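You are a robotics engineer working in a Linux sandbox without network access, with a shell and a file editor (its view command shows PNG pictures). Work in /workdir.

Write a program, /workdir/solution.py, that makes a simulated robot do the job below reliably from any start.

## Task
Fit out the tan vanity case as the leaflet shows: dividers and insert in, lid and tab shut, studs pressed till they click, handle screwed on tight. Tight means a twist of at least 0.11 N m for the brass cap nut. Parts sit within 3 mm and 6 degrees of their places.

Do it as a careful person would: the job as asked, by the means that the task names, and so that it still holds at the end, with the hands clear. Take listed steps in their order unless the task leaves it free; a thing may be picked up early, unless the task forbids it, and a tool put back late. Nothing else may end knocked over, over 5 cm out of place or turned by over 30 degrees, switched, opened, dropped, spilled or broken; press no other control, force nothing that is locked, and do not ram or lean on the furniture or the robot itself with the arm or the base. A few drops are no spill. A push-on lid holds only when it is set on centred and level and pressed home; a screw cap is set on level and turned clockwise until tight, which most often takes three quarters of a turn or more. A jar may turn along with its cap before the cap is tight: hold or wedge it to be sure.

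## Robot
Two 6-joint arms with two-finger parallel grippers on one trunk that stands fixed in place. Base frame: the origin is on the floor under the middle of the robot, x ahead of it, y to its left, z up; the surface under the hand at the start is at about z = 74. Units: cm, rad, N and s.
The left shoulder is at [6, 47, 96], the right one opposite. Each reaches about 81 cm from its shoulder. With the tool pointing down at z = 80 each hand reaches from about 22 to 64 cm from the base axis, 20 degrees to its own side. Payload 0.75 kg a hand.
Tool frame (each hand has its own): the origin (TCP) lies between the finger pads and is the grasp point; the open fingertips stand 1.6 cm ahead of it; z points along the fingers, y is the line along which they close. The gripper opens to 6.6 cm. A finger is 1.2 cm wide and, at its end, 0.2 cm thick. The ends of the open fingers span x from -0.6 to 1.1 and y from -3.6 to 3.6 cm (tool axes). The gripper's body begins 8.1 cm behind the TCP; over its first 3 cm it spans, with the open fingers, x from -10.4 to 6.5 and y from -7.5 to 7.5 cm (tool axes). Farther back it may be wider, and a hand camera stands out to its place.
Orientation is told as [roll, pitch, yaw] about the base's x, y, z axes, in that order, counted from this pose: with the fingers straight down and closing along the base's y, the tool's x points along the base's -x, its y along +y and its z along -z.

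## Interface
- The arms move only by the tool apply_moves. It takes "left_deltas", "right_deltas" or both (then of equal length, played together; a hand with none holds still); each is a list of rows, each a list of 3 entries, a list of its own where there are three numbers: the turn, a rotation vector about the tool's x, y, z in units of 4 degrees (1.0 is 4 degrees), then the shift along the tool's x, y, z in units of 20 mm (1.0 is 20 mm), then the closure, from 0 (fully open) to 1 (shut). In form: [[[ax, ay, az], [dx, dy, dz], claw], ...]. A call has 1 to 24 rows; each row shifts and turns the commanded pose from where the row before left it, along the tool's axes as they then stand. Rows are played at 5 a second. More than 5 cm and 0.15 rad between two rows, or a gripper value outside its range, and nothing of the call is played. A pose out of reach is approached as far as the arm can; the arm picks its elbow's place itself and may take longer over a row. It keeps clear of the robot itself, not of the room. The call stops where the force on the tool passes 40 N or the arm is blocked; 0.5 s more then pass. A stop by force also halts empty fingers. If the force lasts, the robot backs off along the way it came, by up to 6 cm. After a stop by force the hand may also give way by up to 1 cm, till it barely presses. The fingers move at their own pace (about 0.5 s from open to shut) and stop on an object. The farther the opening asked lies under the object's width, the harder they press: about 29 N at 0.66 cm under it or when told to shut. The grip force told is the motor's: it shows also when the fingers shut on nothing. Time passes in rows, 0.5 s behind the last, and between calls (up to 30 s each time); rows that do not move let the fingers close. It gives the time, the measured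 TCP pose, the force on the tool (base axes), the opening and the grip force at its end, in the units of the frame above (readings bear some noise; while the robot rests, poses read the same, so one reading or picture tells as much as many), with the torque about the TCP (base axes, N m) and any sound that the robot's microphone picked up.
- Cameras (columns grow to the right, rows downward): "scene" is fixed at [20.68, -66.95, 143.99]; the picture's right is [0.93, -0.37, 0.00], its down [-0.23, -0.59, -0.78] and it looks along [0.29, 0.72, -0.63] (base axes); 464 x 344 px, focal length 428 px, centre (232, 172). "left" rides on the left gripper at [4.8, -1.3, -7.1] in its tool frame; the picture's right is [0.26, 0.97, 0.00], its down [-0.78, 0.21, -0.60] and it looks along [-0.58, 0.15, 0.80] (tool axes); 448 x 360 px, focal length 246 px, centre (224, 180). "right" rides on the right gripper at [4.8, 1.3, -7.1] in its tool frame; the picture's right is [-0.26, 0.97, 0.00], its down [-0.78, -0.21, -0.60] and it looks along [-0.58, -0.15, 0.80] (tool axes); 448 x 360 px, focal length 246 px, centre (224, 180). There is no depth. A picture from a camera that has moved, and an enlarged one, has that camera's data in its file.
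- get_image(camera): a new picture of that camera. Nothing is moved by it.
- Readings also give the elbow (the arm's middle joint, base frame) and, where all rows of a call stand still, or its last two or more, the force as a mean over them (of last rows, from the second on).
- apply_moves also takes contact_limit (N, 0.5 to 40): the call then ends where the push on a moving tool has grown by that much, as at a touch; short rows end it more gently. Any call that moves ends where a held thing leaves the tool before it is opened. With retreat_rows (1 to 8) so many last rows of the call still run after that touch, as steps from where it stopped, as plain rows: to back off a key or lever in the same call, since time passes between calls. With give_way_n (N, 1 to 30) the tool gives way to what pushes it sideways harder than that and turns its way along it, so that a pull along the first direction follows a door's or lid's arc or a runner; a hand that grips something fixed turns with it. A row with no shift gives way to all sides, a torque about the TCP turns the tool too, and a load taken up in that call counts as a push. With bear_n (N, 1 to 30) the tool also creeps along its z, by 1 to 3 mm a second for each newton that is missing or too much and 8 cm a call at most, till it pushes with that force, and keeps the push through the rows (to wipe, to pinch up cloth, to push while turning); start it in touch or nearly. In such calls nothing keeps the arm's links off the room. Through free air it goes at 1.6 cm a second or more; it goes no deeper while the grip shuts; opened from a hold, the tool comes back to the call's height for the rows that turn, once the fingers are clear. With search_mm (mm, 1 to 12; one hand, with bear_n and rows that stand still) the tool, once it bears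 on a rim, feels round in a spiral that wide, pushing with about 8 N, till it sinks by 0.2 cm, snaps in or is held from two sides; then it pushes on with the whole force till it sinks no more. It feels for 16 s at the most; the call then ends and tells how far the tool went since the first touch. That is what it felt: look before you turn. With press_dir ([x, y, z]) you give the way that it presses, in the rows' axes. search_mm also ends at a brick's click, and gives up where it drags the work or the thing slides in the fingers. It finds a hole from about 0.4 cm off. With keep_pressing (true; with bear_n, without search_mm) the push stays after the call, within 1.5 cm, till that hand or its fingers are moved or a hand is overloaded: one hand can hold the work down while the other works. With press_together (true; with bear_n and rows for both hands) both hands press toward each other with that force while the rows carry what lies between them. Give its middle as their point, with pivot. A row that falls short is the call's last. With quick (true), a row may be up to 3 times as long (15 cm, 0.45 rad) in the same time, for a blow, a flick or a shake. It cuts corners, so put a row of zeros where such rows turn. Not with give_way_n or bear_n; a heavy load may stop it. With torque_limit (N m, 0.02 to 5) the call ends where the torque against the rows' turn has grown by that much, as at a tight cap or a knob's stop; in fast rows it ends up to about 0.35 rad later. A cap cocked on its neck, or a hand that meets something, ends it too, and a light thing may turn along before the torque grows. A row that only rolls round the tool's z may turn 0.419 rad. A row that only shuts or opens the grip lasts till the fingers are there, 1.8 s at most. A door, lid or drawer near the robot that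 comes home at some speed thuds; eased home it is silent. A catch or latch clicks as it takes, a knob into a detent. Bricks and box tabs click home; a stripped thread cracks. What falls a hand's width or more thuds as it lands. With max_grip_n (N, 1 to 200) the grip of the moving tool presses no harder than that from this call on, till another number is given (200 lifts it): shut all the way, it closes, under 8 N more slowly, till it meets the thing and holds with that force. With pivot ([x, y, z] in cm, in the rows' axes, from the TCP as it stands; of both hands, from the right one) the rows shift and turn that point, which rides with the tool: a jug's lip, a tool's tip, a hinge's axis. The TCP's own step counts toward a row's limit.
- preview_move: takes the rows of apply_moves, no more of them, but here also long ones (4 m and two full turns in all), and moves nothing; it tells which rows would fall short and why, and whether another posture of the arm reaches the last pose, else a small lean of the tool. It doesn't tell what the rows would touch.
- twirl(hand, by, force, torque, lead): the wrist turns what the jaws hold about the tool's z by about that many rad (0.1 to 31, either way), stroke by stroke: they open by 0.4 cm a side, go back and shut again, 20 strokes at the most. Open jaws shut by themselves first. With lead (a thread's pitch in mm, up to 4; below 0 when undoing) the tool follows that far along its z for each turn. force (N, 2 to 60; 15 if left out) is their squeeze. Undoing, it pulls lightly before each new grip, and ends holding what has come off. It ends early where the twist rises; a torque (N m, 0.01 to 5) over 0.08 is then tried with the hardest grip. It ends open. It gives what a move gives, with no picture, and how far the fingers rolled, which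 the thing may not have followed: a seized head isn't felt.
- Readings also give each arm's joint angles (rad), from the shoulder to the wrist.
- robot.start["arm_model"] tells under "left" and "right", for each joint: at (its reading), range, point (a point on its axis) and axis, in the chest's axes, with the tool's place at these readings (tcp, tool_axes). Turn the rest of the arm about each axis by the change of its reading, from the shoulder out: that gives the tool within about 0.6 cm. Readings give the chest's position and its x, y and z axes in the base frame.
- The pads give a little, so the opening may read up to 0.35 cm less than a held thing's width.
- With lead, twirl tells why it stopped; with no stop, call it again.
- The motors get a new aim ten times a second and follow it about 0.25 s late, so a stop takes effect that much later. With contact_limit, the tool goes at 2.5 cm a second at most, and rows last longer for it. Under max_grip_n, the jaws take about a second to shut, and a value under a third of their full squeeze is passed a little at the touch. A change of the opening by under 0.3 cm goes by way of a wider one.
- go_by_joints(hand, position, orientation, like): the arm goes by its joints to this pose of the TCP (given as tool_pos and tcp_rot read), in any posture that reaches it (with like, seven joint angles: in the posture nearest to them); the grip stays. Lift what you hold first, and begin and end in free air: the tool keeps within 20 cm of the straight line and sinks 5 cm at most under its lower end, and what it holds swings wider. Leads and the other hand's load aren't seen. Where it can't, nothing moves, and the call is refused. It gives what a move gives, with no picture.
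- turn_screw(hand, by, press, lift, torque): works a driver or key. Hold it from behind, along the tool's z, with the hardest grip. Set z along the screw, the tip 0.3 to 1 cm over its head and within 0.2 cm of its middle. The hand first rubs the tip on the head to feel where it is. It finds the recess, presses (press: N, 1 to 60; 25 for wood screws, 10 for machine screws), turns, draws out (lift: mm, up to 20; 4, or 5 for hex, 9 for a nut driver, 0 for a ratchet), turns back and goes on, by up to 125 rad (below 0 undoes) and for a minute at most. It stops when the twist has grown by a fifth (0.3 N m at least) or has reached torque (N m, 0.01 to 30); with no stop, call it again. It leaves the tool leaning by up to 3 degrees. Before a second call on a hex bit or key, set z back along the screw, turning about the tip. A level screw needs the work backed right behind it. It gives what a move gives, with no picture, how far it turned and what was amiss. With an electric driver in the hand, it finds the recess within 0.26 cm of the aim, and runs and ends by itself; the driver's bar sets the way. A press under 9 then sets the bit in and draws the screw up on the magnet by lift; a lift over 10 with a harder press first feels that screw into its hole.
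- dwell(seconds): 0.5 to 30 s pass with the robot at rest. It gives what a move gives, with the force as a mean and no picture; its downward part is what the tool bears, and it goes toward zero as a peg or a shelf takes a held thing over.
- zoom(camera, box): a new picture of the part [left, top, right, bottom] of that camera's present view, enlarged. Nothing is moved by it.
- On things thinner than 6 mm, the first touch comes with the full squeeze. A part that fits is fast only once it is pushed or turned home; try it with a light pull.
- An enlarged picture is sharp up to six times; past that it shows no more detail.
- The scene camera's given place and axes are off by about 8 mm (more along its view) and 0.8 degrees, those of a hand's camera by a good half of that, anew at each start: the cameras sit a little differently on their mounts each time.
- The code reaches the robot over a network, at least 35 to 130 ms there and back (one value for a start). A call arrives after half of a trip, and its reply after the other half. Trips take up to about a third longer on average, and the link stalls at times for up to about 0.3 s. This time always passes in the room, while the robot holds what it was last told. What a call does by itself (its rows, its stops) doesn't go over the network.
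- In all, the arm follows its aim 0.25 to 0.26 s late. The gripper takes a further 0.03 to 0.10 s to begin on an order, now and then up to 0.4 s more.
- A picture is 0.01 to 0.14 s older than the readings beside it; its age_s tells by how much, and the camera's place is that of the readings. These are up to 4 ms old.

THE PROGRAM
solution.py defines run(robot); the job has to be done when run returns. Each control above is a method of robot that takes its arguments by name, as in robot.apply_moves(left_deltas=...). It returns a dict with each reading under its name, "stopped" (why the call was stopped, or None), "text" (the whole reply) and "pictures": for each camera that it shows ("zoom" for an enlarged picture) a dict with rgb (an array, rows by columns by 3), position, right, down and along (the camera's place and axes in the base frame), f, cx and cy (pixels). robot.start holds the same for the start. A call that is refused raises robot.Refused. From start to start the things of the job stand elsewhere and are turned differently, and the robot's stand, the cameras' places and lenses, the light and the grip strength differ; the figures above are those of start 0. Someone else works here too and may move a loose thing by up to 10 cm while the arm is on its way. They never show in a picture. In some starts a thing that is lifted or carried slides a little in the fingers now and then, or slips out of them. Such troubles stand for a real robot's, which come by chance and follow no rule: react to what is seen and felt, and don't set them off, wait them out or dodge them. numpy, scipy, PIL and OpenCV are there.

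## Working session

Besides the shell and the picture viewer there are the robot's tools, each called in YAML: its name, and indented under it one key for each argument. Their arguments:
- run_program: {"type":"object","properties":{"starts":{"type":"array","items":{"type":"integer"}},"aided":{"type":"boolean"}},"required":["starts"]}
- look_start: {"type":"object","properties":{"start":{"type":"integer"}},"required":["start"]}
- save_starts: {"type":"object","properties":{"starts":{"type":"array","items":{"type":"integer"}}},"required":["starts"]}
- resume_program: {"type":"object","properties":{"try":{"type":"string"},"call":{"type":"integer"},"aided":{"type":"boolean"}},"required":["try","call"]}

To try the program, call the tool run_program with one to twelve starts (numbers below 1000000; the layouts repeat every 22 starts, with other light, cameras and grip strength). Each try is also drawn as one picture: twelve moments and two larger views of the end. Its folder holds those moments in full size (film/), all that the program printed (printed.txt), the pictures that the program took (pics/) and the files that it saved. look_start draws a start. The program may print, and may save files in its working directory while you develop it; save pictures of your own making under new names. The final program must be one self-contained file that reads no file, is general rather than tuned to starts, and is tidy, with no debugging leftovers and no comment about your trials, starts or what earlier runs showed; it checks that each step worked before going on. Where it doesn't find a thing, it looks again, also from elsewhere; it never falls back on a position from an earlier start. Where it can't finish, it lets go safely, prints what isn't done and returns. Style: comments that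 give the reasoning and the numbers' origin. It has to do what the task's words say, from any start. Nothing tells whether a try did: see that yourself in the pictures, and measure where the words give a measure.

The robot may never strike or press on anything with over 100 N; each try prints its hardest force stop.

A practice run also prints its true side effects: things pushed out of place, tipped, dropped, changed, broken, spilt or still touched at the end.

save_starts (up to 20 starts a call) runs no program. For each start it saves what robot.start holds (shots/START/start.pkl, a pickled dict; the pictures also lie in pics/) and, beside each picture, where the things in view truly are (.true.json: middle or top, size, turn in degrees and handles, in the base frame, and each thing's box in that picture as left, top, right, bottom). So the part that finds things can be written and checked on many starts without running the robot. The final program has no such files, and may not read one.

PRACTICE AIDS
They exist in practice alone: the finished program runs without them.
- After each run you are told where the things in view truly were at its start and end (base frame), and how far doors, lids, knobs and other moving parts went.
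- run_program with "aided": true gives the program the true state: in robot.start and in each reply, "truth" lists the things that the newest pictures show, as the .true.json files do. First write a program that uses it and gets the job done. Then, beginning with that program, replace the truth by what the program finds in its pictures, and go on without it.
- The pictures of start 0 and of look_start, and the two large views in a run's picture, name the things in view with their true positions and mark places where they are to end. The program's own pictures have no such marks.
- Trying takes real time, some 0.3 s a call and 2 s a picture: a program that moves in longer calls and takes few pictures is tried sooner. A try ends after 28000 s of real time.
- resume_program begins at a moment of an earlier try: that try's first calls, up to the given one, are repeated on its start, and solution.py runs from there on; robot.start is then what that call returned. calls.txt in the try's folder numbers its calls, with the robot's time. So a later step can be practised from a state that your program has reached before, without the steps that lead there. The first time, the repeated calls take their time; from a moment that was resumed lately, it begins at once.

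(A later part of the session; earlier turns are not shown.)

```bash
cd /workdir; wc -l src/*; cat src/00_head* src/10_arm*
```

```text
    89 src/00_head.py
   261 src/10_arm.py
    58 src/20_view.py
   108 src/30_calib.py
   150 src/40_shapes.py
    72 src/45_kit.py
   132 src/50_fit.py
   126 src/55_find.py
   183 src/60_bench.py
   208 src/65_sight.py
   193 src/70_hands.py
   272 src/75_case.py
   288 src/80_job.py
  2140 total
"""Fit out the vanity case: dividers, insert, lid, tab, studs, collars, handle and cap nuts.

Units are cm, rad and N. A pose is a 4 x 4 matrix in the base frame.
"""
import itertools
from functools import partial

import cv2
import numpy as np
from scipy import linalg, ndimage
from scipy.spatial import ConvexHull
from scipy.spatial.transform import Rotation

TABLE = 74.0                          # height of the work surface, as the task gives it
DOWN = np.diag([-1.0, 1.0, -1.0])     # tool axes with the fingers straight down
UP = np.array([0.0, 0.0, 1.0])
DEG = np.pi / 180


class Setback(Exception):
    """A step did not work out; it may be tried again after a fresh look."""


# ---------------------------------------------------------------- geometry

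def turn(vector):
    """Rotation matrices for any stack of rotation vectors."""
    vector = np.array(vector, float)
    return Rotation.from_rotvec(vector.reshape(-1, 3)).as_matrix().reshape(vector.shape + (3,))


def turn_vector(R):
    return Rotation.from_matrix(R.reshape(-1, 3, 3)).as_rotvec().reshape(R.shape[:-1])


def rx(angle):
    return turn(np.multiply.outer(angle, [1, 0, 0]))


def ry(angle):
    return turn(np.multiply.outer(angle, [0, 1, 0]))


def rz(angle):
    return turn(np.multiply.outer(angle, [0, 0, 1]))


def pose(R=np.eye(3), p=(0, 0, 0)):
    T = np.zeros(np.broadcast_shapes(R.shape[:-2], np.shape(p)[:-1]) + (4, 4))
    T[..., :3, :3], T[..., :3, 3], T[..., 3, 3] = R, p, 1
    return T


def shift(x=0.0, y=0.0, z=0.0):
    return pose(p=(x, y, z))


def moved(T, points):
    """Points (n x 3) carried by a pose or by each of a stack of poses."""
    return np.asarray(points, float) @ np.swapaxes(T[..., :3, :3], -1, -2) + T[..., None, :3, 3]


def twist(x):
    """The pose for six small numbers: a shift and a rotation vector."""
    return pose(turn(x[..., 3:]), x[..., :3])


def gap_between(A, B):
    """The shift and the turn, in base axes, that lead from pose A to pose B."""
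    return np.concatenate([(B - A)[..., :3, 3], turn_vector(B[..., :3, :3] @ A[:3, :3].T)], -1)


def tilt_of(T):
    return np.arccos(np.clip(T[..., 2, 2], -1, 1))


def yaw_of(T):
    return np.arctan2(T[1, 0], T[0, 0])


def norm(v):
    return np.linalg.norm(v, axis=-1)


def unit(v):
    return v / np.maximum(norm(v), 1e-9)[..., None]


inv = np.linalg.inv


# ---------------------------------------------------------------- arms

JOINTS = [0, 1, 3, 4, 5, 6]           # the third of the seven listed joints is fixed
WIDEST = 6.6
TIP = shift(0.34, 0, 1.6)             # middle of the fingertips' ends in the tool frame
# Half the play that friction leaves between a joint and its aim, found by driving each joint slowly
# to and fro. The shoulder's is per cm of reach, since its friction grows with the load.
PLAY = np.array([2.0, 0.33, 4.5, 1.0, 1.5, 1.5]) * 1e-3
STIFFNESS = np.array([80, 80, 80, 10, 10, 10])     # N m a rad, from the force read as an aim passes a contact
DROOP = 0.19e-3                       # the middle of the shoulder's play lies this far down, per cm of reach


class Arm:
    """One arm. q are joint angles as the motors read them; poses are where the fingertips truly are."""

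    def __init__(self, robot, name):
        self.robot, self.name = robot, name
        model = robot.start["arm_model"][name]
        points = np.array(model["point"])
        self.shoulder = points[1] + robot.start["chest position"]
        self.sense = np.sign(model["axis"][0][2])       # the arms mirror each other
        self.limits = np.array(model["range"])[JOINTS]
        upper = points[3] - points[1]
        self.upper, self.fore = norm(upper), norm(points[5] - points[3])
        self.hand = norm(model["tcp"] - points[5])
        heading = rz(self.sense * model["at"][0])[:, 0]
        self.crook = np.arctan2(upper @ heading, upper[2]) - model["at"][1]
        self.offset, self.sag, self.base = np.zeros(6), np.zeros(3), np.eye(4)
        self.read(robot.start)
        self.told_mount = inv(self.chain(self.q)[2]) @ told_camera(robot.start["pictures"][name])
        self.mount, self.fingers, self.white = self.told_mount, TIP, None
        self.resync()
        self.trim, self.opening, self.heard = np.zeros(6), WIDEST, ""
        self.load, self.hold = None, None               # the thing in the fingers, and its pose in their frame

    def chain(self, q):
        """Elbow, wrist and TCP pose of the ideal arm."""
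        R = rz(self.sense * q[..., 0])
        elbow = self.shoulder + self.upper * (R @ ry(q[..., 1] + self.crook))[..., 2]
        R = R @ ry(q[..., 1] + q[..., 2])
        wrist = elbow + self.fore * R[..., 2]
        R = R @ rz(self.sense * q[..., 3]) @ ry(q[..., 4]) @ rz(self.sense * q[..., 5])
        return elbow, wrist, pose(R, wrist + self.hand * R[..., 2])

    def unchain(self, T):
        """Joint angles of the ideal arm for TCP poses, elbow up; nan where they are out of reach."""
        d = T[..., :3, 3] - self.hand * T[..., :3, 2] - self.shoulder
        heading, span = np.arctan2(d[..., 1], d[..., 0]), norm(d)
        with np.errstate(invalid="ignore"):
            rise = np.arccos((span ** 2 + self.upper ** 2 - self.fore ** 2) / (2 * span * self.upper))
            fall = np.arccos((span ** 2 + self.fore ** 2 - self.upper ** 2) / (2 * span * self.fore))
        line = np.arccos(d[..., 2] / span)
        lean, slope = line - rise - self.crook, line + np.nan_to_num(fall)
        W = np.swapaxes(rz(heading) @ ry(slope), -1, -2) @ T[..., :3, :3]
        side = np.where(W[..., 0, 2] < 0, -1, 1)        # keeps the forearm's roll within a quarter turn
        roll = np.arctan2(side * W[..., 1, 2], side * W[..., 0, 2])
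        spin = np.arctan2(side * W[..., 2, 1], -side * W[..., 2, 0])
        bend = side * np.arccos(np.clip(W[..., 2, 2], -1, 1))
        s = self.sense
        return np.stack([s * heading, lean, slope - lean, s * roll, bend, s * spin], -1)

    def flex(self, q):
        """True minus read joint angles: fixed offsets, and a sag that grows with each pitch joint's lever."""
        out = np.sin(np.stack([q[..., 1] + self.crook, q[..., 1] + q[..., 2],
                               q[..., 1] + q[..., 2] + q[..., 4]], -1))
        error = self.offset + np.zeros_like(q)
        error[..., [1, 2, 4]] += self.sag * (out @ [[1, 0, 0], [0.7, 1, 0], [0.2, 0.3, 1]] - [1.3, 1, 0])
        return error

    def tcp(self, q):
        return self.base @ self.chain(q + self.flex(q))[2]

    def tip(self, q=None):
        return self.tcp(self.q if q is None else q) @ self.fingers

    def solve(self, T):
        """Read joint angles that put the fingertips at the poses T; nan where the arm can't."""
        q = self.unchain(inv(self.base) @ T @ inv(self.fingers))
        q = q - self.flex(q - self.offset)
        low, high = self.limits[:, 0] + 0.06, self.limits[:, 1] - 0.06
        low[2] = 0.5                                    # a nearly straight elbow can't be steered
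        return np.where(((q > low) & (q < high)).all(-1)[..., None], q, np.nan)

    def blend(self, q, T, joint_error, angle_error):
        """The joint angles that best agree with q and with a told TCP pose, whose position is good to 0.1 mm."""
        D = inv(T) @ self.chain(q + np.vstack([np.zeros(6), 1e-4 * np.eye(6)]))[2]
        miss = np.c_[D[:, :3, 3] / 0.01, turn_vector(D[:, :3, :3]) / angle_error]
        A = np.vstack([(miss[1:] - miss[0]).T / 1e-4, np.eye(6) / joint_error])
        return q - np.linalg.lstsq(A, np.r_[miss[0], np.zeros(6)], rcond=None)[0]

    def read(self, reply):
        """Take in a reply. Its joints scatter by about 0.6 mrad and the tool's angles by 1.2."""
        self.reply = reply
        n = self.name
        told = pose(Rotation.from_euler("xyz", reply[n + "_tcp_rot"]).as_matrix() @ DOWN, reply[n + "_tool_pos"])
        self.q = self.blend(np.array(reply[n + "_joint angles"])[JOINTS], told, 0.6e-3, 1.2e-3)
        self.gap = reply[n + "_opening"]

    def reach(self, q):
        return norm((self.chain(q)[1] - self.shoulder)[..., :2])

    def aim_for(self, q, slack):
        """The aim that holds the joints at q, each at the place slack (-1 to 1) within its play."""
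        lead = slack * PLAY
        lead[1] = (lead[1] - DROOP) * self.reach(q)
        return q + lead

    def resync(self):
        """After a stop, the robot's commanded pose is the measured one."""
        self.aim, self.command, self.slack = self.q.copy(), self.chain(self.q)[2], np.zeros(6)

    def strides(self, path):
        """Lengths of a joint path's steps at the tool, with 1 rad counted as 30 cm."""
        T = self.chain(path)[2]
        D = inv(T[:-1]) @ T[1:]
        return np.maximum(norm(D[:, :3, 3]), 30 * norm(turn_vector(D[:, :3, :3])))

    def rows(self, aims):
        """The rows that take the commanded pose on through these joint aims."""
        rows = []
        for T in self.chain(aims)[2]:
            D = inv(self.command) @ T
            spin, way = np.round(turn_vector(D[:3, :3]) / (4 * DEG), 2), np.round(D[:3, 3] / 2, 2)
            self.command = self.command @ pose(turn(spin * 4 * DEG), way * 2)
            rows.append([spin.tolist(), way.tolist(), 1 - self.opening / WIDEST])
        self.aim = aims[-1].copy()
        return rows

    def call(self, rows, **options):
        self.read(self.robot.apply_moves(**{self.name + "_deltas": rows}, **options))
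        self.heard += str(self.reply.get("heard") or "")
        if self.reply["stopped"]:
            self.resync()
        return not self.reply["stopped"]

    def send(self, aims, **options):
        """Play joint aims, one a row. Tells whether all were played."""
        aims = np.vstack([self.aim, aims])
        splits = (self.strides(aims) / 4.4).astype(int) + 1         # a row may go 5 cm and 0.15 rad
        aims = np.vstack([np.linspace(a, b, n + 1)[1:] for a, b, n in zip(aims, aims[1:], splits)])
        return all(self.call(self.rows(part), **options) for part in np.array_split(aims, -(-len(aims) // 24)))

    def play(self, aims, **options):
        if not self.send(aims, **options):
            raise Setback("the %s arm was stopped: %s" % (self.name, self.reply["stopped"]))

    def aims_along(self, path, pace, fine=False):
        """Aims that follow a path of joint angles at up to pace cm a row. Each joint's aim leads it by
        its play, so that the arm keeps to the path in spite of friction. A fine move also carries on
        the error that the aim has at present, and goes in even steps; others ease in and out."""
        path = densify(np.vstack([self.q, path]))
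        done = np.r_[0, np.cumsum(self.strides(path) / pace + 1e-6)]
        steps = np.ones(max(round(done[-1]), 1)) if fine else np.r_[0.5, np.ones(int(done[-1])), 0.6, 0.25]
        marks = np.cumsum(steps) / steps.sum() * done[-1]
        trim = self.aim - self.aim_for(self.q, self.slack) if fine else self.trim
        aims, last = [], self.q
        for q in np.stack([np.interp(marks, done, joint) for joint in path.T], -1):
            moving = abs(q - last) > 1.5e-3
            self.slack, last = np.where(moving, np.sign(q - last), self.slack), np.where(moving, q, last)
            aims.append(self.aim_for(q, self.slack) + trim)
        return np.array(aims)

    def follow(self, path, pace=3.5):
        """A move through free air. What it misses by trims the aims of the moves that follow."""
        self.play(self.aims_along(path, pace))
        self.trim = self.trim + 0.3 * np.clip(path[-1] - self.q, -0.01, 0.01)

    def line(self, T, start=None):
        """Joint path for a straight move of the fingertips."""
        path = self.solve(between(self.tip() if start is None else start, T))
        if np.isnan(path[-1]).any():
            raise Setback("out of the %s arm's reach" % self.name)
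        return path[~np.isnan(path[:, 0])]

    def glide(self, T, pace=0.5):
        """A short, fine, straight move."""
        self.play(self.aims_along(self.line(T), pace, fine=True))

    def jacobian(self):
        """Shift and turn of the fingertips, in base axes, for a radian of each joint."""
        return gap_between(self.tip(), self.tip(self.q + 1e-4 * np.eye(6))).T / 1e-4

    def nudge(self, T, rows=1):
        """A step of up to a centimetre toward T. The shoulder moves in jerks, so it is left stuck in the
        middle of its play and the elbow sets the height. The wrist has the least play and makes up for
        what the heavy joints leave; that tilts the tool by half a degree for 2 mm."""
        weights = 1 / np.array([0.02, 0.02, 0.05, 0.02, 0.02, 0.005])
        J, miss = self.jacobian() * weights[:, None], gap_between(self.tip(), T) * weights
        need = np.linalg.lstsq(J * [1, 0, 1, 1, 1, 1], miss, rcond=None)[0]
        need = np.linalg.lstsq(J * (abs(need) > [4e-3, 1, 2.5e-3, 0, 0, 0]), miss, rcond=None)[0].clip(-0.08, 0.08)
        slack = np.where(abs(need) > 1.5e-3, np.sign(need), self.slack * [0.6, 0, 0.6, 1, 1, 1])
        # Joints overshoot a little as they break loose, so the last few mrad are held back.
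        aim = self.aim + need - 0.4 * need.clip(-4e-3, 4e-3) + 0.7 * (slack - self.slack) * PLAY
        aims = np.linspace(self.aim, aim, rows + 1)[np.r_[1:rows + 1, rows]]
        # The robot passes over changes under about 2 mm. So the shoulder's aim zigzags within its play,
        # which moves nothing.
        aims[:, 1] = self.aim_for(self.q, slack)[1] - 0.008 * (np.arange(rows, -1, -1) % 2)
        self.slack = slack
        self.play(aims)

    def settle(self, T, within=0.05, tries=8):
        for attempt in range(tries):
            if norm(gap_between(self.tip(), T) * [1, 1, 0.5, 0, 0, 4]) < within * (1 + attempt / 8):
                break
            self.nudge(T)
        note("settle", attempt, gap_between(T, self.tip()) * [10, 10, 10, 57, 57, 57])

    def dip(self, T, depth):
        """From a few mm above the pose T, sink through it and on by depth. Only the shoulder turns, so the
        fingertips keep to one arc however it jerks; the wrist first sets them on the arc that meets T."""
        for attempt in range(7):
            swing = self.jacobian()[:, 1]
            height = np.clip(self.tip()[2, 3] - T[2, 3], 0.2, 0.7)
            start = shift(*swing[:3] / swing[2] * height) @ T
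            if norm(gap_between(self.tip(), start) * [1, 1, 0.3, 0, 0, 3]) < 0.03 + 0.005 * attempt:
                break
            self.nudge(start)
        note("dip", attempt, height, gap_between(start, self.tip()) * [10, 10, 10, 57, 57, 57])
        aim, self.slack[1] = self.aim.copy(), 1
        aim[1] = self.aim_for(self.q, self.slack)[1] - (height + depth) / swing[2]
        self.play(np.linspace(self.aim, aim, 6)[1:])

    def press(self, force, rows=4):
        """Bear straight down on what the fingertips, or what they hold, already touch."""
        yielding = -force * self.jacobian()[2] / 100 / STIFFNESS
        self.slack = np.sign(yielding) * (abs(yielding) > 2e-3)
        self.play(np.linspace(self.aim, self.aim_for(self.q, self.slack) + yielding, rows + 1)[1:])

    def spin(self, angle, step, **options):
        """Turn the last joint alone, by step rad a row. Tells whether it went all the way."""
        count = min(int(abs(angle) / step) + 1, 24)
        units = round(angle / count / (4 * DEG), 2)
        rows = [[[0, 0, float(self.sense * units)], [0, 0, 0], 1 - self.opening / WIDEST]] * count
        self.aim[5] += count * units * 4 * DEG
        self.command = self.command @ pose(rz(self.sense * count * units * 4 * DEG))
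        return self.call(rows, **options)

    def grip(self, opening, **options):
        self.opening = opening
        self.play(self.aim, **options)
        return self.gap


def densify(path, step=0.02):
    """The same joint path with no gap over step rad."""
    parts = [np.linspace(a, b, int(abs(b - a).max() / step) + 2)[1:] for a, b in zip(path, path[1:])]
    return np.vstack([path[:1]] + parts)


def between(A, B, step=0.7):
    """Poses along the straight way from A to B."""
    spin, way = turn_vector(B[:3, :3] @ A[:3, :3].T), (B - A)[:3, 3]
    share = np.linspace(0, 1, int(max(norm(way), 12 * norm(spin)) / step) + 2)[:, None]
    return pose(turn(share * spin) @ A[:3, :3], A[:3, 3] + share * way)


def told_camera(picture):
    u, _, v = np.linalg.svd(np.c_[picture["right"], picture["down"], picture["along"]])
    return pose(u @ v, picture["position"])
```

```bash
cd /workdir; cat src/60_bench* src/65_sight*
```

```text
# ---------------------------------------------------------------- the bench, and ways across it

def clutter(views, known, spots):
    """Two maps of the table in cells of 1 cm: how high things of unknown shape stand, and where it is bare."""
    def judge(flat, darkest):
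        def blocked(colours, expected):
            smooth = cv2.GaussianBlur(colours, (0, 0), 1.2)
            like, bright = materials(smooth), smooth.mean(2)
            even = cv2.morphologyEx(bright, cv2.MORPH_GRADIENT, np.ones((3, 3))) < 0.14 * bright
            table = (like[..., GREY] > 0.3) & (bright > darkest) & (bright < 1.2) & even
            free = table | ndimage.binary_dilation((like[..., flat] > 0.3).any(2) | (expected != NOTHING), iterations=3)
            return cv2.morphologyEx(np.uint8(~free), cv2.MORPH_CLOSE, np.ones((9, 9))), np.ones_like(bright)
        return blocked

    def closed(values, size):
        return ndimage.grey_closing(values * 1.0, size)

    ground = np.c_[ROOM[:, :2], [TABLE + 0.5, TABLE + 1]]
    floor = Votes(views, known, ground, 1.0, judge([BRASS], 0.55))
    bare = floor.share[..., 0] < 0.55
    wood = votes_for(SEAT, views, known, ground, 1.0).share[..., 0] > 0.5
    wood = closed(ndimage.binary_opening(wood, np.ones((2, 2))), 5)
    # Space is free where pictures look through it at the table, at wood, at brass or at a known thing.
    blocked = Votes(views, known, ROOM + 1.5 * UP, 1.0, judge([WOOD, BRASS], 0)).share
    height = closed(np.cumprod(blocked > 0.72, 2).sum(2), 5)
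    # Grey things show only by their outlines or by tracked spots, so whatever leaves a trace counts as
    # 5 cm high. The table's front edge and the shadows round known things don't.
    on_table = np.maximum.accumulate(bare.mean(1) > 0.5).cumsum()[:, None] > 1
    crowded = (norm(spots[:, None] - spots) < 4).sum(1) > 2
    spots = spots[crowded & (np.min([thing.distance(spots) for thing in known], 0) > 2.5)]
    tops = np.zeros_like(height)
    cells = np.clip(np.rint(spots[:, :2] - ROOM[0, :2]).astype(int), 0, np.array(tops.shape) - 1)
    np.maximum.at(tops, tuple(cells.T), spots[:, 2] - TABLE)
    apart = np.min([thing.distance(floor.places + np.outer([0, 8, 16], UP)).min(2) for thing in known], 0) > 2.5
    trace = ((blocked[..., 0] > 0.5) | ~bare | (tops > 2.5)) & apart & on_table
    trace = closed(trace > ndimage.maximum_filter(wood, 5), 5)
    # Broad things hide the space above them. The spots tracked on them tell how high they really are.
    tops = np.maximum.accumulate(ndimage.maximum_filter(tops * trace, (3, 21)))
    height = np.clip(height, np.maximum(tops, 5), np.maximum(tops + 3, 9))
    return np.maximum(height * trace, wood) * on_table, on_table & (trace + wood == 0)


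# The hand in the fingertips' frame: the rail that the fingers run on, the camera, the bracket opposite
# it and the motor, after the sizes that the task gives.
HAND = thinned(Shape([block((-2.3, 1.7), (-7.5, 7.5), (-11.6, -9.4), DARK),
                      block((1.7, 6.3), (-3.2, 3.2), (-12, -8.7), DARK),
                      block((-11.8, -2.3), (-2.8, 2.8), (-15.6, -11.1), DARK),
                      block((-3.5, 3.5), (-3.5, 3.5), (-24, -11.6), DARK)]).edges[:, 0], 90)
FINGER_SKIN = np.vstack([FINGER[:4], thinned(FINGERS[0].edges[:, 0], 26)])
SAFE = 2.5                            # clearance that is ample for a move at speed


class Bench:
    """The known things on the table, and a field of distances from the table and all else."""

    def __init__(self):
        self.things, self.heights, self.field, self.bare = [], None, None, None

    def chart(self, views, spots):
        self.heights, bare = clutter(views, self.things, spots)
        solid = np.arange(-2.5, 40) < self.heights[..., None]
        self.field = (ndimage.distance_transform_edt(~solid) - ndimage.distance_transform_edt(solid)) + solid - 0.5
        self.bare = ndimage.distance_transform_edt(np.pad(bare, 1))[1:-1, 1:-1] - 0.5

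    def others(self, *things):
        return [thing for thing in self.things if thing not in things]

    def height(self, points):
        return ndimage.map_coordinates(self.heights, np.moveaxis(points[..., :2] - ROOM[0, :2], -1, 0), order=0)

    def bareness(self, points):
        """How far the table under each point is bare all round."""
        return ndimage.map_coordinates(self.bare, np.moveaxis(points[..., :2] - ROOM[0, :2], -1, 0), order=1)

    def distance(self, points, things):
        cells = np.moveaxis(points - [*ROOM[0, :2], TABLE - 2.5], -1, 0)
        out = np.minimum(ndimage.map_coordinates(self.field, cells, order=1, mode="nearest"), 3)
        for thing in things:
            near = points[..., 2] < thing.middle[2] + thing.shape.radius + 3
            out[near] = np.minimum(out[near], thing.distance(points[near]))
        return out

    def clearances(self, arm, q, opening, things):
        """For each posture, the distances of points on the hand and forearm, and what each should have."""
        finger = FINGER_SKIN + [0, opening / 2, 0]
        skin = np.vstack([finger, finger * [1, -1, 1], HAND])
        elbow, wrist = [moved(arm.base, joint) for joint in arm.chain(q + arm.flex(q))[:2]]
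        forearm = np.linspace(wrist, elbow, 10, axis=1) - 4.5 * UP
        distances = self.distance(np.concatenate([moved(arm.tip(q), skin), forearm], 1), things)
        # The fingertips are placed to a millimetre and may brush the table; the rest is known more roughly.
        return distances, np.r_[np.interp(-skin[:, 2], [0, 3, 9], [0.1, 0.6, 1.0]), np.ones(10)]

    def effort(self, arm, T, opening, things):
        """How awkward each of a stack of fingertip poses is: 0 when easy, inf when impossible."""
        q = arm.solve(T)
        cost = strain(q)
        able = np.isfinite(cost)
        if able.any():
            distances, wanted = self.clearances(arm, q[able], opening, things)
            room = ((distances + 0.3) / (wanted + 0.3)).min(1)
            cost[able] += np.where(room > 0.35, 4 * np.maximum(1.4 - room, 0) ** 2, np.inf)
        return cost

    def route(self, arm, goal):
        """A joint path to a goal: straight if that is clear, else rising at the start and sinking at the end."""
        things = self.others(arm.load)

        def gaps(path):
            least = self.clearances(arm, path, max(arm.gap, arm.opening), things)[0].min(1)
            if arm.load:
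                carried = moved(arm.tip(path) @ arm.hold, arm.load.shape.skin)
                least = np.minimum(least, self.distance(carried, things).min(1))
            return least

        lift = np.array([0, -1, 0, 0, 1, 0])            # raises the hand by about 5 cm for 0.1 rad, and keeps its tilt
        rises = itertools.product((0, 0.06, 0.13, 0.22, 0.33, 0.46), repeat=2)
        ways = [np.array([arm.q, arm.q + a * lift, goal + b * lift, goal]) for a, b in rises]
        ways.sort(key=lambda way: abs(np.diff(way[:, 1])).sum())
        # Beside the open lid or a leaflet the way may have to bend sideways too.
        chance = np.random.default_rng(0)
        ways += [way + np.outer([0, 1, 1, 0], [0.1, 0.05, 0.15, 0, 0.1, 0.3]) * chance.normal(size=(4, 6))
                 for way in ways * 3]
        floor = min(0.8, gaps(np.array([arm.q, goal])).min() - 0.15)
        best, lowest = None, np.inf
        for number, way in enumerate(ways):
            path = densify(np.clip(way, *(arm.limits + [0.03, -0.03]).T), 0.025)
            strides = norm(np.diff(path, axis=0) * [45, 45, 30, 20, 20, 8])       # roughly in cm
            if strides.sum() < lowest and (best is None or number < 36):
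                clear = gaps(path[1:])
                cost = strides @ (1 + 3 * np.maximum(SAFE - clear, 0) ** 2)
                if clear.min() > floor and cost < lowest:
                    best, lowest = path, cost
        if best is None:
            raise Setback("no clear way for the %s arm" % arm.name)
        return best

    def go(self, arm, T):
        goal = arm.solve(T)
        if np.isnan(goal).any():
            raise Setback("out of the %s arm's reach" % arm.name)
        arm.follow(self.route(arm, goal), 2.5 if arm.load else 3.5)

    def inspect(self, arm, thing, count=2, width=None):
        """Views of a thing from different sides. They show width cm, or else the thing with a margin."""
        width = width or 2 * thing.shape.radius + 9
        if not arm.load:
            arm.opening = WIDEST
        heading, slant, far = [a.ravel() for a in np.meshgrid(np.arange(0, 360, 24) * DEG,
                                                              np.array([18, 32, 46, 58]) * DEG, [1, 1.3, 1.7])]
        # The thing is sighted 20 degrees off the fingers' line, where they leave the picture free.
        aim = (inv(arm.fingers) @ arm.mount)[:3, 3] + np.outer(far * np.clip(width, 16, 27), ry(-20 * DEG) @ UP)
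        T = pose(rz(heading) @ ry(20 * DEG - slant) @ DOWN, thing.middle) @ pose(p=-aim)
        q, things = arm.solve(T), self.others(arm.load)
        cost = strain(q) / 3 + 1.5 * far + 2 * abs(slant - 0.65)
        points, sights = moved(thing.T, thing.shape.skin[:24]), np.zeros((len(T), 3))
        for k in np.flatnonzero(np.isfinite(cost)):
            camera = arm.tcp(q[k]) @ arm.mount
            rays, local = points - camera[:3, 3], moved(inv(camera), points)
            carried = [Thing(arm.load.shape, T[k] @ arm.hold)] if arm.load else []
            hand = fingers_at(T[k], arm.gap if arm.load else WIDEST) + carried
            seen = cast(camera[:3, 3], unit(rays), self.others(thing, arm.load) + hand)[0] > norm(rays) - 0.5
            seen &= (abs(local[:, :2]) < local[:, 2:] * [0.88, 0.7]).all(1)       # the picture's half sizes over f
            room = min([self.clearances(arm, q[k:k + 1], WIDEST, things)[0].min()]
                       + [self.distance(moved(load.T, load.shape.skin), things).min() for load in carried])
            cost[k] += 6 * (1 - seen.mean()) if room > 2 and seen.any() else np.inf
            sights[k] = unit(rays.mean(0))
        views = []
        while len(views) < count and np.isfinite(cost.min()):
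            k = np.nanargmin(cost + 0.3 * abs(q - arm.q).max(1))
            self.go(arm, T[k])
            views.append(snap(arm, thing.middle, width))
            cost += 12 * np.maximum(sights @ sights[k] - 0.55, 0)
        if not views:
            raise Setback("the %s hand can't get a view there" % arm.name)
        return views


def strain(q):
    """The cost of postures with the elbow nearly straight, the wrist nearly straight or a joint near its end."""
    excess = np.stack([(0.95 - q[..., 2]) / 0.3, (0.5 - q[..., 4]) / 0.25, (abs(q[..., 5]) - 2.6) / 0.25])
    return np.nan_to_num((np.maximum(excess, 0) ** 2).sum(0), nan=np.inf)


# ---------------------------------------------------------------- keeping track of things

# Where the left hand takes its first pictures: x, y, heading, pitch and roll. They cover its half of the
# table from all sides and work every joint, which the calibration needs. The right hand mirrors them.
TOUR = [(30, 30, -20, 0, 0), (28, 38, 20, 10, 0), (40, 45, -30, 15, 10), (48, 42, -100, 10, 0), (50, 32, -140, 15, 0),
        (50, 20, -90, 5, 20), (47, 15, -160, 0, 0), (40, 15, -120, 10, 0), (36, 22, -70, 20, -15), (22, 25, -30, 10, 0),
        (22, 10, 0, 10, -10), (30, 8, -50, 0, 0), (44, 14, -20, 10, -25), (40, 0, 80, 10, -20), (30, -2, 50, 0, -10),
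        (25, 0, 20, 15, 0), (34, 18, 60, 15, 0), (30, 40, 0, 0, 0)]
ALOFT = TABLE + 28                    # fingertips this high clear the open lid's tab by 5 cm
BRASSES = [STUD, NUT, COLLAR]
LOW_ROOM = np.c_[ROOM[:, :2], [TABLE - 1, TABLE + 7]]
SEEN = 0.35                           # a thing that is there shows over half of its edges, a wrong guess a fifth
STILL = [0.3, 0.3, 0.08, 0.003, 0.003, 0.03]        # spread of a thing that stands on the table


def tour_stops(arm):
    s = np.sign(arm.shoulder[1])
    x, y, heading, pitch, roll = np.transpose(TOUR)
    R = rz(s * heading * DEG) @ ry(pitch * DEG) @ rx(s * roll * DEG) @ DOWN
    stops = arm.solve(pose(R, np.c_[x, s * y, np.full(len(x), ALOFT)]))
    return stops[~np.isnan(stops[:, 0])]


def kind_of(thing):
    return next((divider for divider, stood in STOOD.items() if thing.shape is stood), thing.shape)


class Watcher:
    """Finds the things of the job and keeps track of them."""

    def __init__(self, robot):
        self.arms = self.left, self.right = Arm(robot, "left"), Arm(robot, "right")
        self.bench, self.case, self.spots = Bench(), None, None
        self.fitted = {}              # the parts that are in place, with their poses in the case
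        self.foreign = []             # brassy things that a close look showed not to be of the kit
        self.missed = {}              # for each kind of part, where one was last lost from sight

    def use(self, arm):
        """Only one arm works at a time; the other waits where its tour ends."""
        idle = self.right if arm is self.left else self.left
        rest = tour_stops(idle)[-1]
        if abs(idle.q - rest).max() > 0.15:
            idle.follow(self.bench.route(idle, rest))
        return arm

    def tour(self):
        """Pictures of the whole table, from above all that stands on it."""
        views = []
        for arm in self.arms:
            rise = max(ALOFT - arm.tip()[2, 3], 0) / arm.reach(arm.q)
            arm.follow(np.array([arm.q + [0, -rise, 0, 0, rise, 0], tour_stops(arm)[-1]]))
        for arm in self.arms[::-1]:
            arm.opening = arm.opening if arm.load else WIDEST
            for q in tour_stops(arm):
                arm.follow(q[None])
                views.append(snap(arm))
        return views

    def survey(self):
        views = self.tour()
        for arm in self.arms:
            arm.white = table_colour([view for view in views if view.arm is arm])
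        self.spots = calibrate(self.arms, views)
        self.take_stock(views)

    def take_stock(self, views):
        things = self.bench.things = []
        for shape in (OPEN, INSERT, STOOD[LONG], HANDLE, STOOD[SHORT]):
            things += filter(None, [find([shape], views, things, ROOM if shape is OPEN else LOW_ROOM, (0,))])
        if not things or things[0].shape is not OPEN:
            raise Setback("the case was not found")
        self.case = things[0]
        self.level(views)
        self.bench.chart(views, self.spots)
        self.count_brass(views, LOW_ROOM)
        self.level(views)
        self.bench.chart(views, self.spots)

    def level(self, views):
        """Pictures alone can't tell the height and tilt of the whole scene. What stands upright on the
        table, on the stand's 6 mm base or on the 1 cm board does; the arms' footings are set by that."""
        sure = [thing for thing in self.bench.things if thing.quality > 0.5 and tilt_of(thing.T) < 0.1] + [self.case]
        feet = np.array([moved(thing.T, [thing.shape.corners.min(0) * UP])[0] for thing in sure]) - TABLE * UP
        middle, plane = feet.mean(0) * [1, 1, 0] + TABLE * UP, np.zeros(3)
        A = np.c_[np.ones(len(feet)), feet[:, 1] - middle[1], middle[0] - feet[:, 0]]
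        brass = np.array([thing.shape in BRASSES for thing in sure])
        miss, weight = feet[:, 2], 1.0 * ~brass
        for _ in range(5):
            plane += np.linalg.solve(A.T @ (A * weight[:, None]) + np.diag([0.01, 30, 30]), A.T @ (weight * miss))
            miss = feet[:, 2] - A @ plane
            miss -= brass & (miss > 0.5)
            weight = 1 / (1 + (miss / 0.1) ** 2) ** 2
        note("level", plane * [1, 1e3, 1e3], miss)
        fix = shift(*middle) @ twist(-np.r_[0, 0, plane, 0]) @ shift(*-middle)
        self.spots = moved(fix, self.spots)
        for arm in self.arms:
            arm.base = fix @ arm.base
        for view in views:
            view.camera = fix @ view.camera
        for thing in self.bench.things:
            thing.T = fix @ thing.T
        self.put_case(self.case.T)

    def loose(self, *kinds):
        return [thing for thing in self.bench.others(*self.fitted, *self.foreign) if kind_of(thing) in kinds]

    def count_brass(self, views, box):
        """List anew the loose brass parts within a box."""
        self.bench.things = self.bench.others(*[part for part in self.loose(*BRASSES) if inside(part.middle, box)
                                                and best_views(views, part.middle, self.bench.others(part))])
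        things, tried = self.bench.things, []
        for _ in range(2):            # of two parts that touch, the second shows once the first is known
            for spot in brass_spots(views, things, box):
                # A part rests on something. What is brassy within tall clutter is a picture on a leaflet.
                free = min(thing.distance(spot[None])[0] for thing in things)
                resting = min(free, spot[2] - TABLE - 1) < 1.8 and self.bench.height(spot[None]) < 6
                if resting and free > 0.2 and len(tried) < 14 and all(norm(spot - old) > 1.2 for old in tried):
                    tried.append(spot)
                    part = find(BRASSES, best_views(views, spot, things), things, around(spot, 2.4))
                    if part and part.quality > 0.3 and all(t.distance(part.middle[None]) > 0.2 for t in things):
                        things.append(part)

    def put_case(self, T):
        """Note where the case is. It stands level, and takes along what is fitted."""
        self.case.T = pose(rz(yaw_of(T)), [*T[:2, 3], np.clip(T[2, 3], TABLE - 0.2, TABLE + 0.2)])
        for part, seat in self.fitted.items():
            part.T = self.case.T @ seat

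    def case_shows(self, views, spread=STILL, reach=0.6):
        """Correct the case's pose by some views, unless it is not where it was."""
        before = self.case.T
        quality = fit(self.case, views, self.bench.things, spread, reach)
        note("case", round(quality, 2), gap_between(before, self.case.T) * [10, 10, 10, 57, 57, 57], self.case)
        self.put_case(self.case.T if quality > SEEN else before)
        return quality > SEEN

    def wider_looks(self, place):
        """Views in which to search for something that is gone from a place: first nearby, then all over."""
        place = np.r_[place[:2], TABLE + 2]
        arm = self.left if self.left.load else self.nearer(place)
        yield (self.bench.inspect(self.use(arm), Thing(INSERT, shift(*place)), 4, 60),
               np.c_[around(place, 24)[:, :2], ROOM[:, 2]])
        if not self.left.load:
            yield self.tour(), ROOM

    def nearer(self, place):
        """The left arm, which does the fitting, unless the place is beyond its easy reach."""
        spans = [norm((place - arm.shoulder)[:2]) for arm in self.arms]
        return self.left if spans[0] < max(62, spans[1]) else self.right

    def find_case(self):
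        views = self.bench.inspect(self.use(self.left), self.case)
        if self.case_shows(views):
            return views
        for views, box in self.wider_looks(self.case.middle):
            found = find([self.case.shape], views, self.bench.others(self.case, *self.fitted), box, (0,))
            if found:
                self.put_case(found.T)
                views = self.bench.inspect(self.use(self.left), self.case)
                if self.case_shows(views):
                    return views
        raise Setback("the case was not found again")

    def confirm(self, part):
        """Look closely at a loose part. Returns it as it is now, or None if no such part is there."""
        kind, place, others = kind_of(part), part.middle, self.bench.others(part)
        views = self.bench.inspect(self.use(self.nearer(place)), part)
        lean = 0.03 if tilt_of(part.T) < 0.1 else 0.15
        part.quality = fit(part, views, others, [0.3, 0.3, 0.2, lean, lean, 0.05], 0.6)
        note("confirm", round(part.quality, 2), part)
        if kind in BRASSES and (part.quality < 0.55 or lean > 0.1):
            self.count_brass(views, around(place, 3.0))
            there = [other for other in self.loose(*BRASSES) if norm(other.middle - place) < 3]
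            note("there", [round(other.quality, 2) for other in there], *there)
            self.foreign += [other for other in there if other.quality < SEEN]
            part = next((other for other in there if other.shape is kind and other.quality > SEEN), None)
        elif part.quality < SEEN:
            self.bench.things, part = others, None
        if part is None:
            self.missed[kind] = place
        return part

    def search(self, kind, views, box):
        box = np.minimum(box, [999, 999, TABLE + 15])
        if kind in BRASSES:
            self.count_brass(views, box)
        else:
            shapes = [kind, STOOD[kind]] if kind in STOOD else [kind]
            self.bench.things += filter(None, [find(shapes, views, self.bench.things, box)])

    def locate(self, kind):
        """A loose part of a kind, freshly measured."""
        looks = None
        for _ in range(8):
            if self.loose(kind):
                part = self.confirm(max(self.loose(kind), key=lambda part: (
                    min(part.quality, 0.55) - 0.002 * norm(part.middle - self.left.shoulder))))
                if part:
                    return part
            else:
                looks = looks or self.wider_looks(self.missed.get(kind, self.case.middle))
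                look = next(looks, None)
                if look is None:
                    break
                self.search(kind, *look)
        raise Setback("no loose %s was found" % NAMES[kind])
```

```bash
cd /workdir; cat src/70_hands*
```

```text
# ---------------------------------------------------------------- taking hold and setting down

def pinches(places, headings, tilts, depth):
    """Fingertip poses in a part's frame that pinch it at places, with their tilts (degrees) about the line
    along which the fingers close. The tips go depth beyond the place; less when tilted, as a corner dips."""
    rows = list(itertools.product(places, headings, tilts))
    poses = [pose(rz(heading * DEG) @ ry(tilt * DEG) @ DOWN, place)
             @ shift(z=depth - 0.25 * abs(np.sin(tilt * DEG)) * (abs(tilt) < 50)) for place, heading, tilt in rows]
    return np.array(poses)


ALL_ROUND = range(0, 360, 30)
SLANTS = (0, -10, 10, -20, 20, -30, 30, -40, 40)
ANY_SLANT = SLANTS + tuple(s * tilt for s in (-1, 1) for tilt in (45, 55, 65, 90, 115, 130, 140, 150))
# For each part: its width between the fingers and the ways to pinch it. Dividers are held a little off
# their middle: the long one has its notch there, and the short one then shows its end to the camera.
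GRIPS = {
    LONG: (0.4, pinches([(x, 0, 3.3) for x in (-1.2, 1.2)], (0, 180), SLANTS, 0.5)),
    SHORT: (0.4, np.vstack([pinches([(-s, 0, 3.3)], [90 - 90 * s], SLANTS, 0.5) for s in (-1, 1)])),
    INSERT: (1.32, pinches([(0, y, 1.9) for y in (0, -1.3, 1.3)], (90, 270), SLANTS, 0.6)),
    HANDLE: (1.52, pinches([(0, 0, 2.65)], (0, 180), SLANTS, 0.55)),
    STUD: (1.38, pinches([(0, 0, 1.05)], ALL_ROUND, ANY_SLANT, 0.25)),
    COLLAR: (2.8, pinches([(0, 0, 0.42)], ALL_ROUND, SLANTS, 0.25)),
    # A nut that is to be spun must sit on the last joint's axis, which misses the fingertips' middle.
    NUT: (1.76, np.vstack([pinches([(0, 0, 0.7)], ALL_ROUND, [0], 0.35) @ shift(0.28),
                           pinches([(0, 0, 0.7)], ALL_ROUND, ANY_SLANT[1:], 0.45)])),
}
HOVER = 3.5                           # how far the fingertips stand back before they close in, and after


def likenesses(kind):
    """The turns that leave a part as it is."""
    return pose(rz(np.array(ALL_ROUND if kind in BRASSES else [0, 180]) * DEG))


def turned_to(T, way):
    """The pose of a round part, turned about its axis till its y points as nearly as can be a given way."""
    x, y, _ = way @ T[:3, :3]
    return T @ pose(rz(np.arctan2(-x, y)))


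class Handler(Watcher):
    """Picks parts up, carries them and sets them down."""

    def visit(self, arm, T, opening, things, rise):
        """The effort of having the fingertips at each pose T, of coming in along the fingers and of rising."""
        cost = self.bench.effort(arm, T, opening, things)
        for aside in (T @ shift(z=-HOVER), shift(z=rise) @ T):
            able = np.isfinite(cost)
            cost[able] += self.bench.effort(arm, aside[able], opening, things) / 2 if able.any() else 0
        return cost

    def grips(self, arm, part, things):
        """The best ways to take hold of a part as it lies: costs, poses in its frame, and openings."""
        kind = kind_of(part)
        if kind is COLLAR and part.T[2, 2] < 0:
            part.T = part.T @ pose(rx(np.pi), 2 * COLLAR.middle)
        if kind in BRASSES and 0.2 < tilt_of(part.T) < 2.9:
            part.T = turned_to(part.T, np.cross(UP, part.T[:3, 2]))
        width, G = GRIPS[kind]
        G = G[((part.T @ G)[:, 2, 2] < -0.55) & (abs(part.T @ G)[:, 2, 1] < 0.3)]
        rise = 3.0 if kind in STOOD else 2.0
        wide, narrow = [self.visit(arm, part.T @ G, width + room, things, rise) for room in (1.8, 0.7)]
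        cost = np.minimum(wide, narrow + 0.7) + (tilt_of(part.T @ G @ pose(DOWN)) / 0.6) ** 2
        best = np.argsort(cost)[:min(np.isfinite(cost).sum(), 36)]
        return cost[best], G[best], width + np.where(wide < narrow + 0.7, 1.8, 0.7)[best]

    def plan(self, arm, part, targets, extra=0.0, things=None, most_tilt=np.pi):
        """The easiest way for an arm to bring a part to one of the target poses, each with an extra
        cost: its cost, the grip, the opening and the target."""
        cost, G, openings = self.grips(arm, part, self.bench.others(part))
        tilts = tilt_of(G @ pose(DOWN))
        keep = tilts < most_tilt
        if not keep.any() or not len(targets):
            return np.inf, None, None, None
        T = targets @ G[keep, None]
        rough = cost[keep, None] + (tilt_of(T @ pose(DOWN)) / 0.4) ** 2 + extra
        pairs = np.unravel_index(np.argsort(rough + strain(arm.solve(T)), axis=None)[:300], rough.shape)
        total = rough[pairs] + self.visit(arm, T[pairs], GRIPS[kind_of(part)][0] + 0.8,
                                          self.bench.others(part) + (things or []), 2.5)
        grip, target = pairs[0][total.argmin()], pairs[1][total.argmin()]
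        return total.min(), G[keep][grip], openings[keep][grip], targets[target]

    def pick(self, arm, part, G, opening, width):
        """Take hold of a part. The last picture shows whether it is still where it was."""
        self.use(arm).opening = min(opening + 2.5, WIDEST)
        self.bench.go(arm, part.T @ G @ shift(z=-HOVER))
        before, view = part.T, snap(arm, (part.T @ G)[:3, 3], 5 * part.shape.radius + 2)
        quality = fit(part, [view], self.bench.things, [0.15, 0.15, 0.05, 0.01, 0.01, 0.01], 0.4)
        note("hover", round(quality, 2), gap_between(before, part.T) * [10, 10, 10, 57, 57, 57], part)
        if quality < 0.25:
            raise Setback("the %s is not where it was" % NAMES[kind_of(part)])
        arm.grip(opening)
        arm.glide(part.T @ G @ shift(z=-0.5), 0.8)
        arm.settle(part.T @ G, 0.07, 5)
        gap = arm.grip(0)
        note("grip", gap)
        if not -0.4 < gap - width < 0.2 or gap < 0.12:                # the pads give by up to 0.35 cm
            raise Setback("the fingers shut to %.2f cm, not on the %s" % (gap, NAMES[kind_of(part)]))
        if part.shape in STOOD.values():
            self.bench.things.append(Thing(SEAT, part.T))
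        # The closing fingers centre the part and square it to their faces.
        x, _, z, _, pitch, _ = gap_between(np.eye(4), inv(arm.tip()) @ part.T @ G)
        arm.load, arm.hold, part.shape = part, pose(ry(pitch), [x, 0, z]) @ inv(G), kind_of(part)

    def lift(self, arm, part, G, opening):
        self.pick(arm, part, G, opening, GRIPS[kind_of(part)][0])
        arm.glide(shift(z=3.0 if part.shape in STOOD else 2.0) @ arm.tip())

    def check_hold(self, arm, view):
        """Measure how the part sits in the fingers. It can slide along their faces and turn between them."""
        part, tip = arm.load, view.camera @ inv(arm.mount) @ arm.fingers
        start = turned_to(tip @ arm.hold, tip[:3, 1]) if part.shape in BRASSES else tip @ arm.hold
        across = abs(tip[:3, 1] @ start[:3, :3]) > 0.7
        results = []
        for slide, swing, bonus in ((0.08, 0.02, 0.07), (0.5, 0.25, 0.0)):
            part.T = start
            spread = np.r_[np.where(across, 0.04, slide), np.where(across, swing, 0.012)]
            results.append((fit(part, [view], self.bench.things, spread, 0.25 + slide) + bonus, part.T))
        quality, part.T = max(results, key=lambda result: result[0])
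        if quality < 0.25:
            part.T = start
        note("hold", np.array([r[0] for r in results]), gap_between(inv(tip) @ start, inv(tip) @ part.T) * [10, 10, 10, 57, 57, 57], part)
        arm.hold = inv(tip) @ part.T

    def let_go(self, arm):
        """Open a little and draw back along the fingers."""
        if arm.load:
            arm.load.T, arm.load = arm.tip() @ arm.hold, None
        arm.aim = arm.aim_for(arm.q, np.zeros(6))       # so that a push that is left doesn't make the hand jump
        arm.slack = np.zeros(6)
        arm.play(arm.aim)
        arm.grip(min(arm.gap + 1.0, WIDEST))
        arm.glide(arm.tip() @ shift(z=-HOVER), 0.7)

    def free_places(self, part, things):
        """Poses in which a part can be left on the bare table for the left hand, and their costs."""
        places = np.mgrid[20:60:2.0, -14:52:2.0, TABLE:TABLE + 1].reshape(3, -1).T
        kind = kind_of(part)
        T = pose(rz(np.arange(0, 1 if kind in BRASSES else 180, 30) * DEG), places[:, None]).reshape(-1, 4, 4)
        cost = 2 * strain(self.left.solve(pose(DOWN, T[:, :3, 3] + UP))) + 0.03 * norm(T[:, :3, 3] - part.middle)
        skin = moved(T, kind.skin)
        room = np.min([self.bench.bareness(skin)] + [thing.distance(skin + up * UP, 6.0) + up / 6 for up in (0, 12)
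                                                     for thing in self.bench.others(part) + things], (0, 2))
        cost += np.where(room > 1, 0.15 * (6 - np.minimum(room, 6)) ** 2, np.inf)
        return T, cost

    def relay(self, part, things=()):
        """Move a loose part to where the left hand can take it well, clear also of the further things.
        One that lies on its side is stood up on the way, and one on its head is laid down."""
        kind, tipped, things = kind_of(part), tilt_of(part.T), list(things)
        places, costs = self.free_places(part, things)
        # A nut rights itself from a good lean, as it is as wide as it is high; a stud on its pin does not.
        leans = {0: 0} if tipped < 0.3 else {0: 0, 12: 0.5, 22: 1.5} if kind is not STUD else {0: 0, 90: 4}
        leans = {80: 0, 90: 0, 100: 0.5} if tipped > 2.2 and kind in (STUD, NUT) else leans
        rests = np.array([pose(ry(lean * DEG), -(kind.corners @ ry(lean * DEG)[2]).min() * UP) for lean in leans])
        plans = []
        for arm in self.arms:
            reach = np.maximum(norm((places[:, :3, 3] - arm.shoulder)[:, :2]) - 53, 0)
            best = np.argsort(costs + (reach / 5) ** 2)[:14]
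            targets = places[best, None, None] @ likenesses(kind)[:, None] @ rests
            extra = costs[best, None, None] + np.zeros(targets.shape[:3]) + list(leans.values())
            plans.append((arm, *self.plan(arm, part, targets.reshape(-1, 4, 4), extra.ravel(), things)))
        arm, cost, G, opening, target = min(plans, key=lambda plan: plan[1])
        if np.isinf(cost):
            raise Setback("neither hand can take the %s" % NAMES[kind])
        note("relay", arm.name, cost, target[:3, 3], tilt_of(target) / DEG, tilt_of(G @ pose(DOWN)) / DEG)
        self.lift(arm, part, G, opening)
        self.set_down(arm, target)

    def set_down(self, arm, target):
        self.bench.go(arm, shift(z=2.5) @ target @ inv(arm.hold))
        self.check_hold(arm, snap(arm, arm.tip()[:3, 3], 5 * arm.load.shape.radius))
        if arm.load.shape in BRASSES:
            target = turned_to(target, (arm.tip() @ arm.hold)[:3, 1])
        T = target @ inv(arm.hold)
        arm.glide(shift(z=0.6) @ T)
        arm.settle(shift(z=0.15) @ T, 0.12, 3)
        arm.nudge(shift(z=T[2, 3] - arm.tip()[2, 3] - 0.12) @ arm.tip())
        self.let_go(arm)

    def fetch(self, kind, seats, most_tilt=np.pi):
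        """Get a part into the left hand, held so that it can be brought to one of the poses in the case."""
        for patience in (5, 9, 16, 30):                 # an awkward grip is put up with if relaying didn't help
            part = self.locate(kind)
            cost, G, opening, _ = self.plan(self.left, part, self.case.T @ seats, most_tilt=most_tilt)
            note("fetch", cost, G is not None and tilt_of(G @ pose(DOWN)) / DEG)
            if cost < patience + 12 * (kind not in BRASSES) + 30 * (kind in STOOD):      # dividers can't stand alone
                return self.lift(self.left, part, G, opening)
            self.relay(part)
        raise Setback("the %s can't be taken as it must be held" % NAMES[kind])
```

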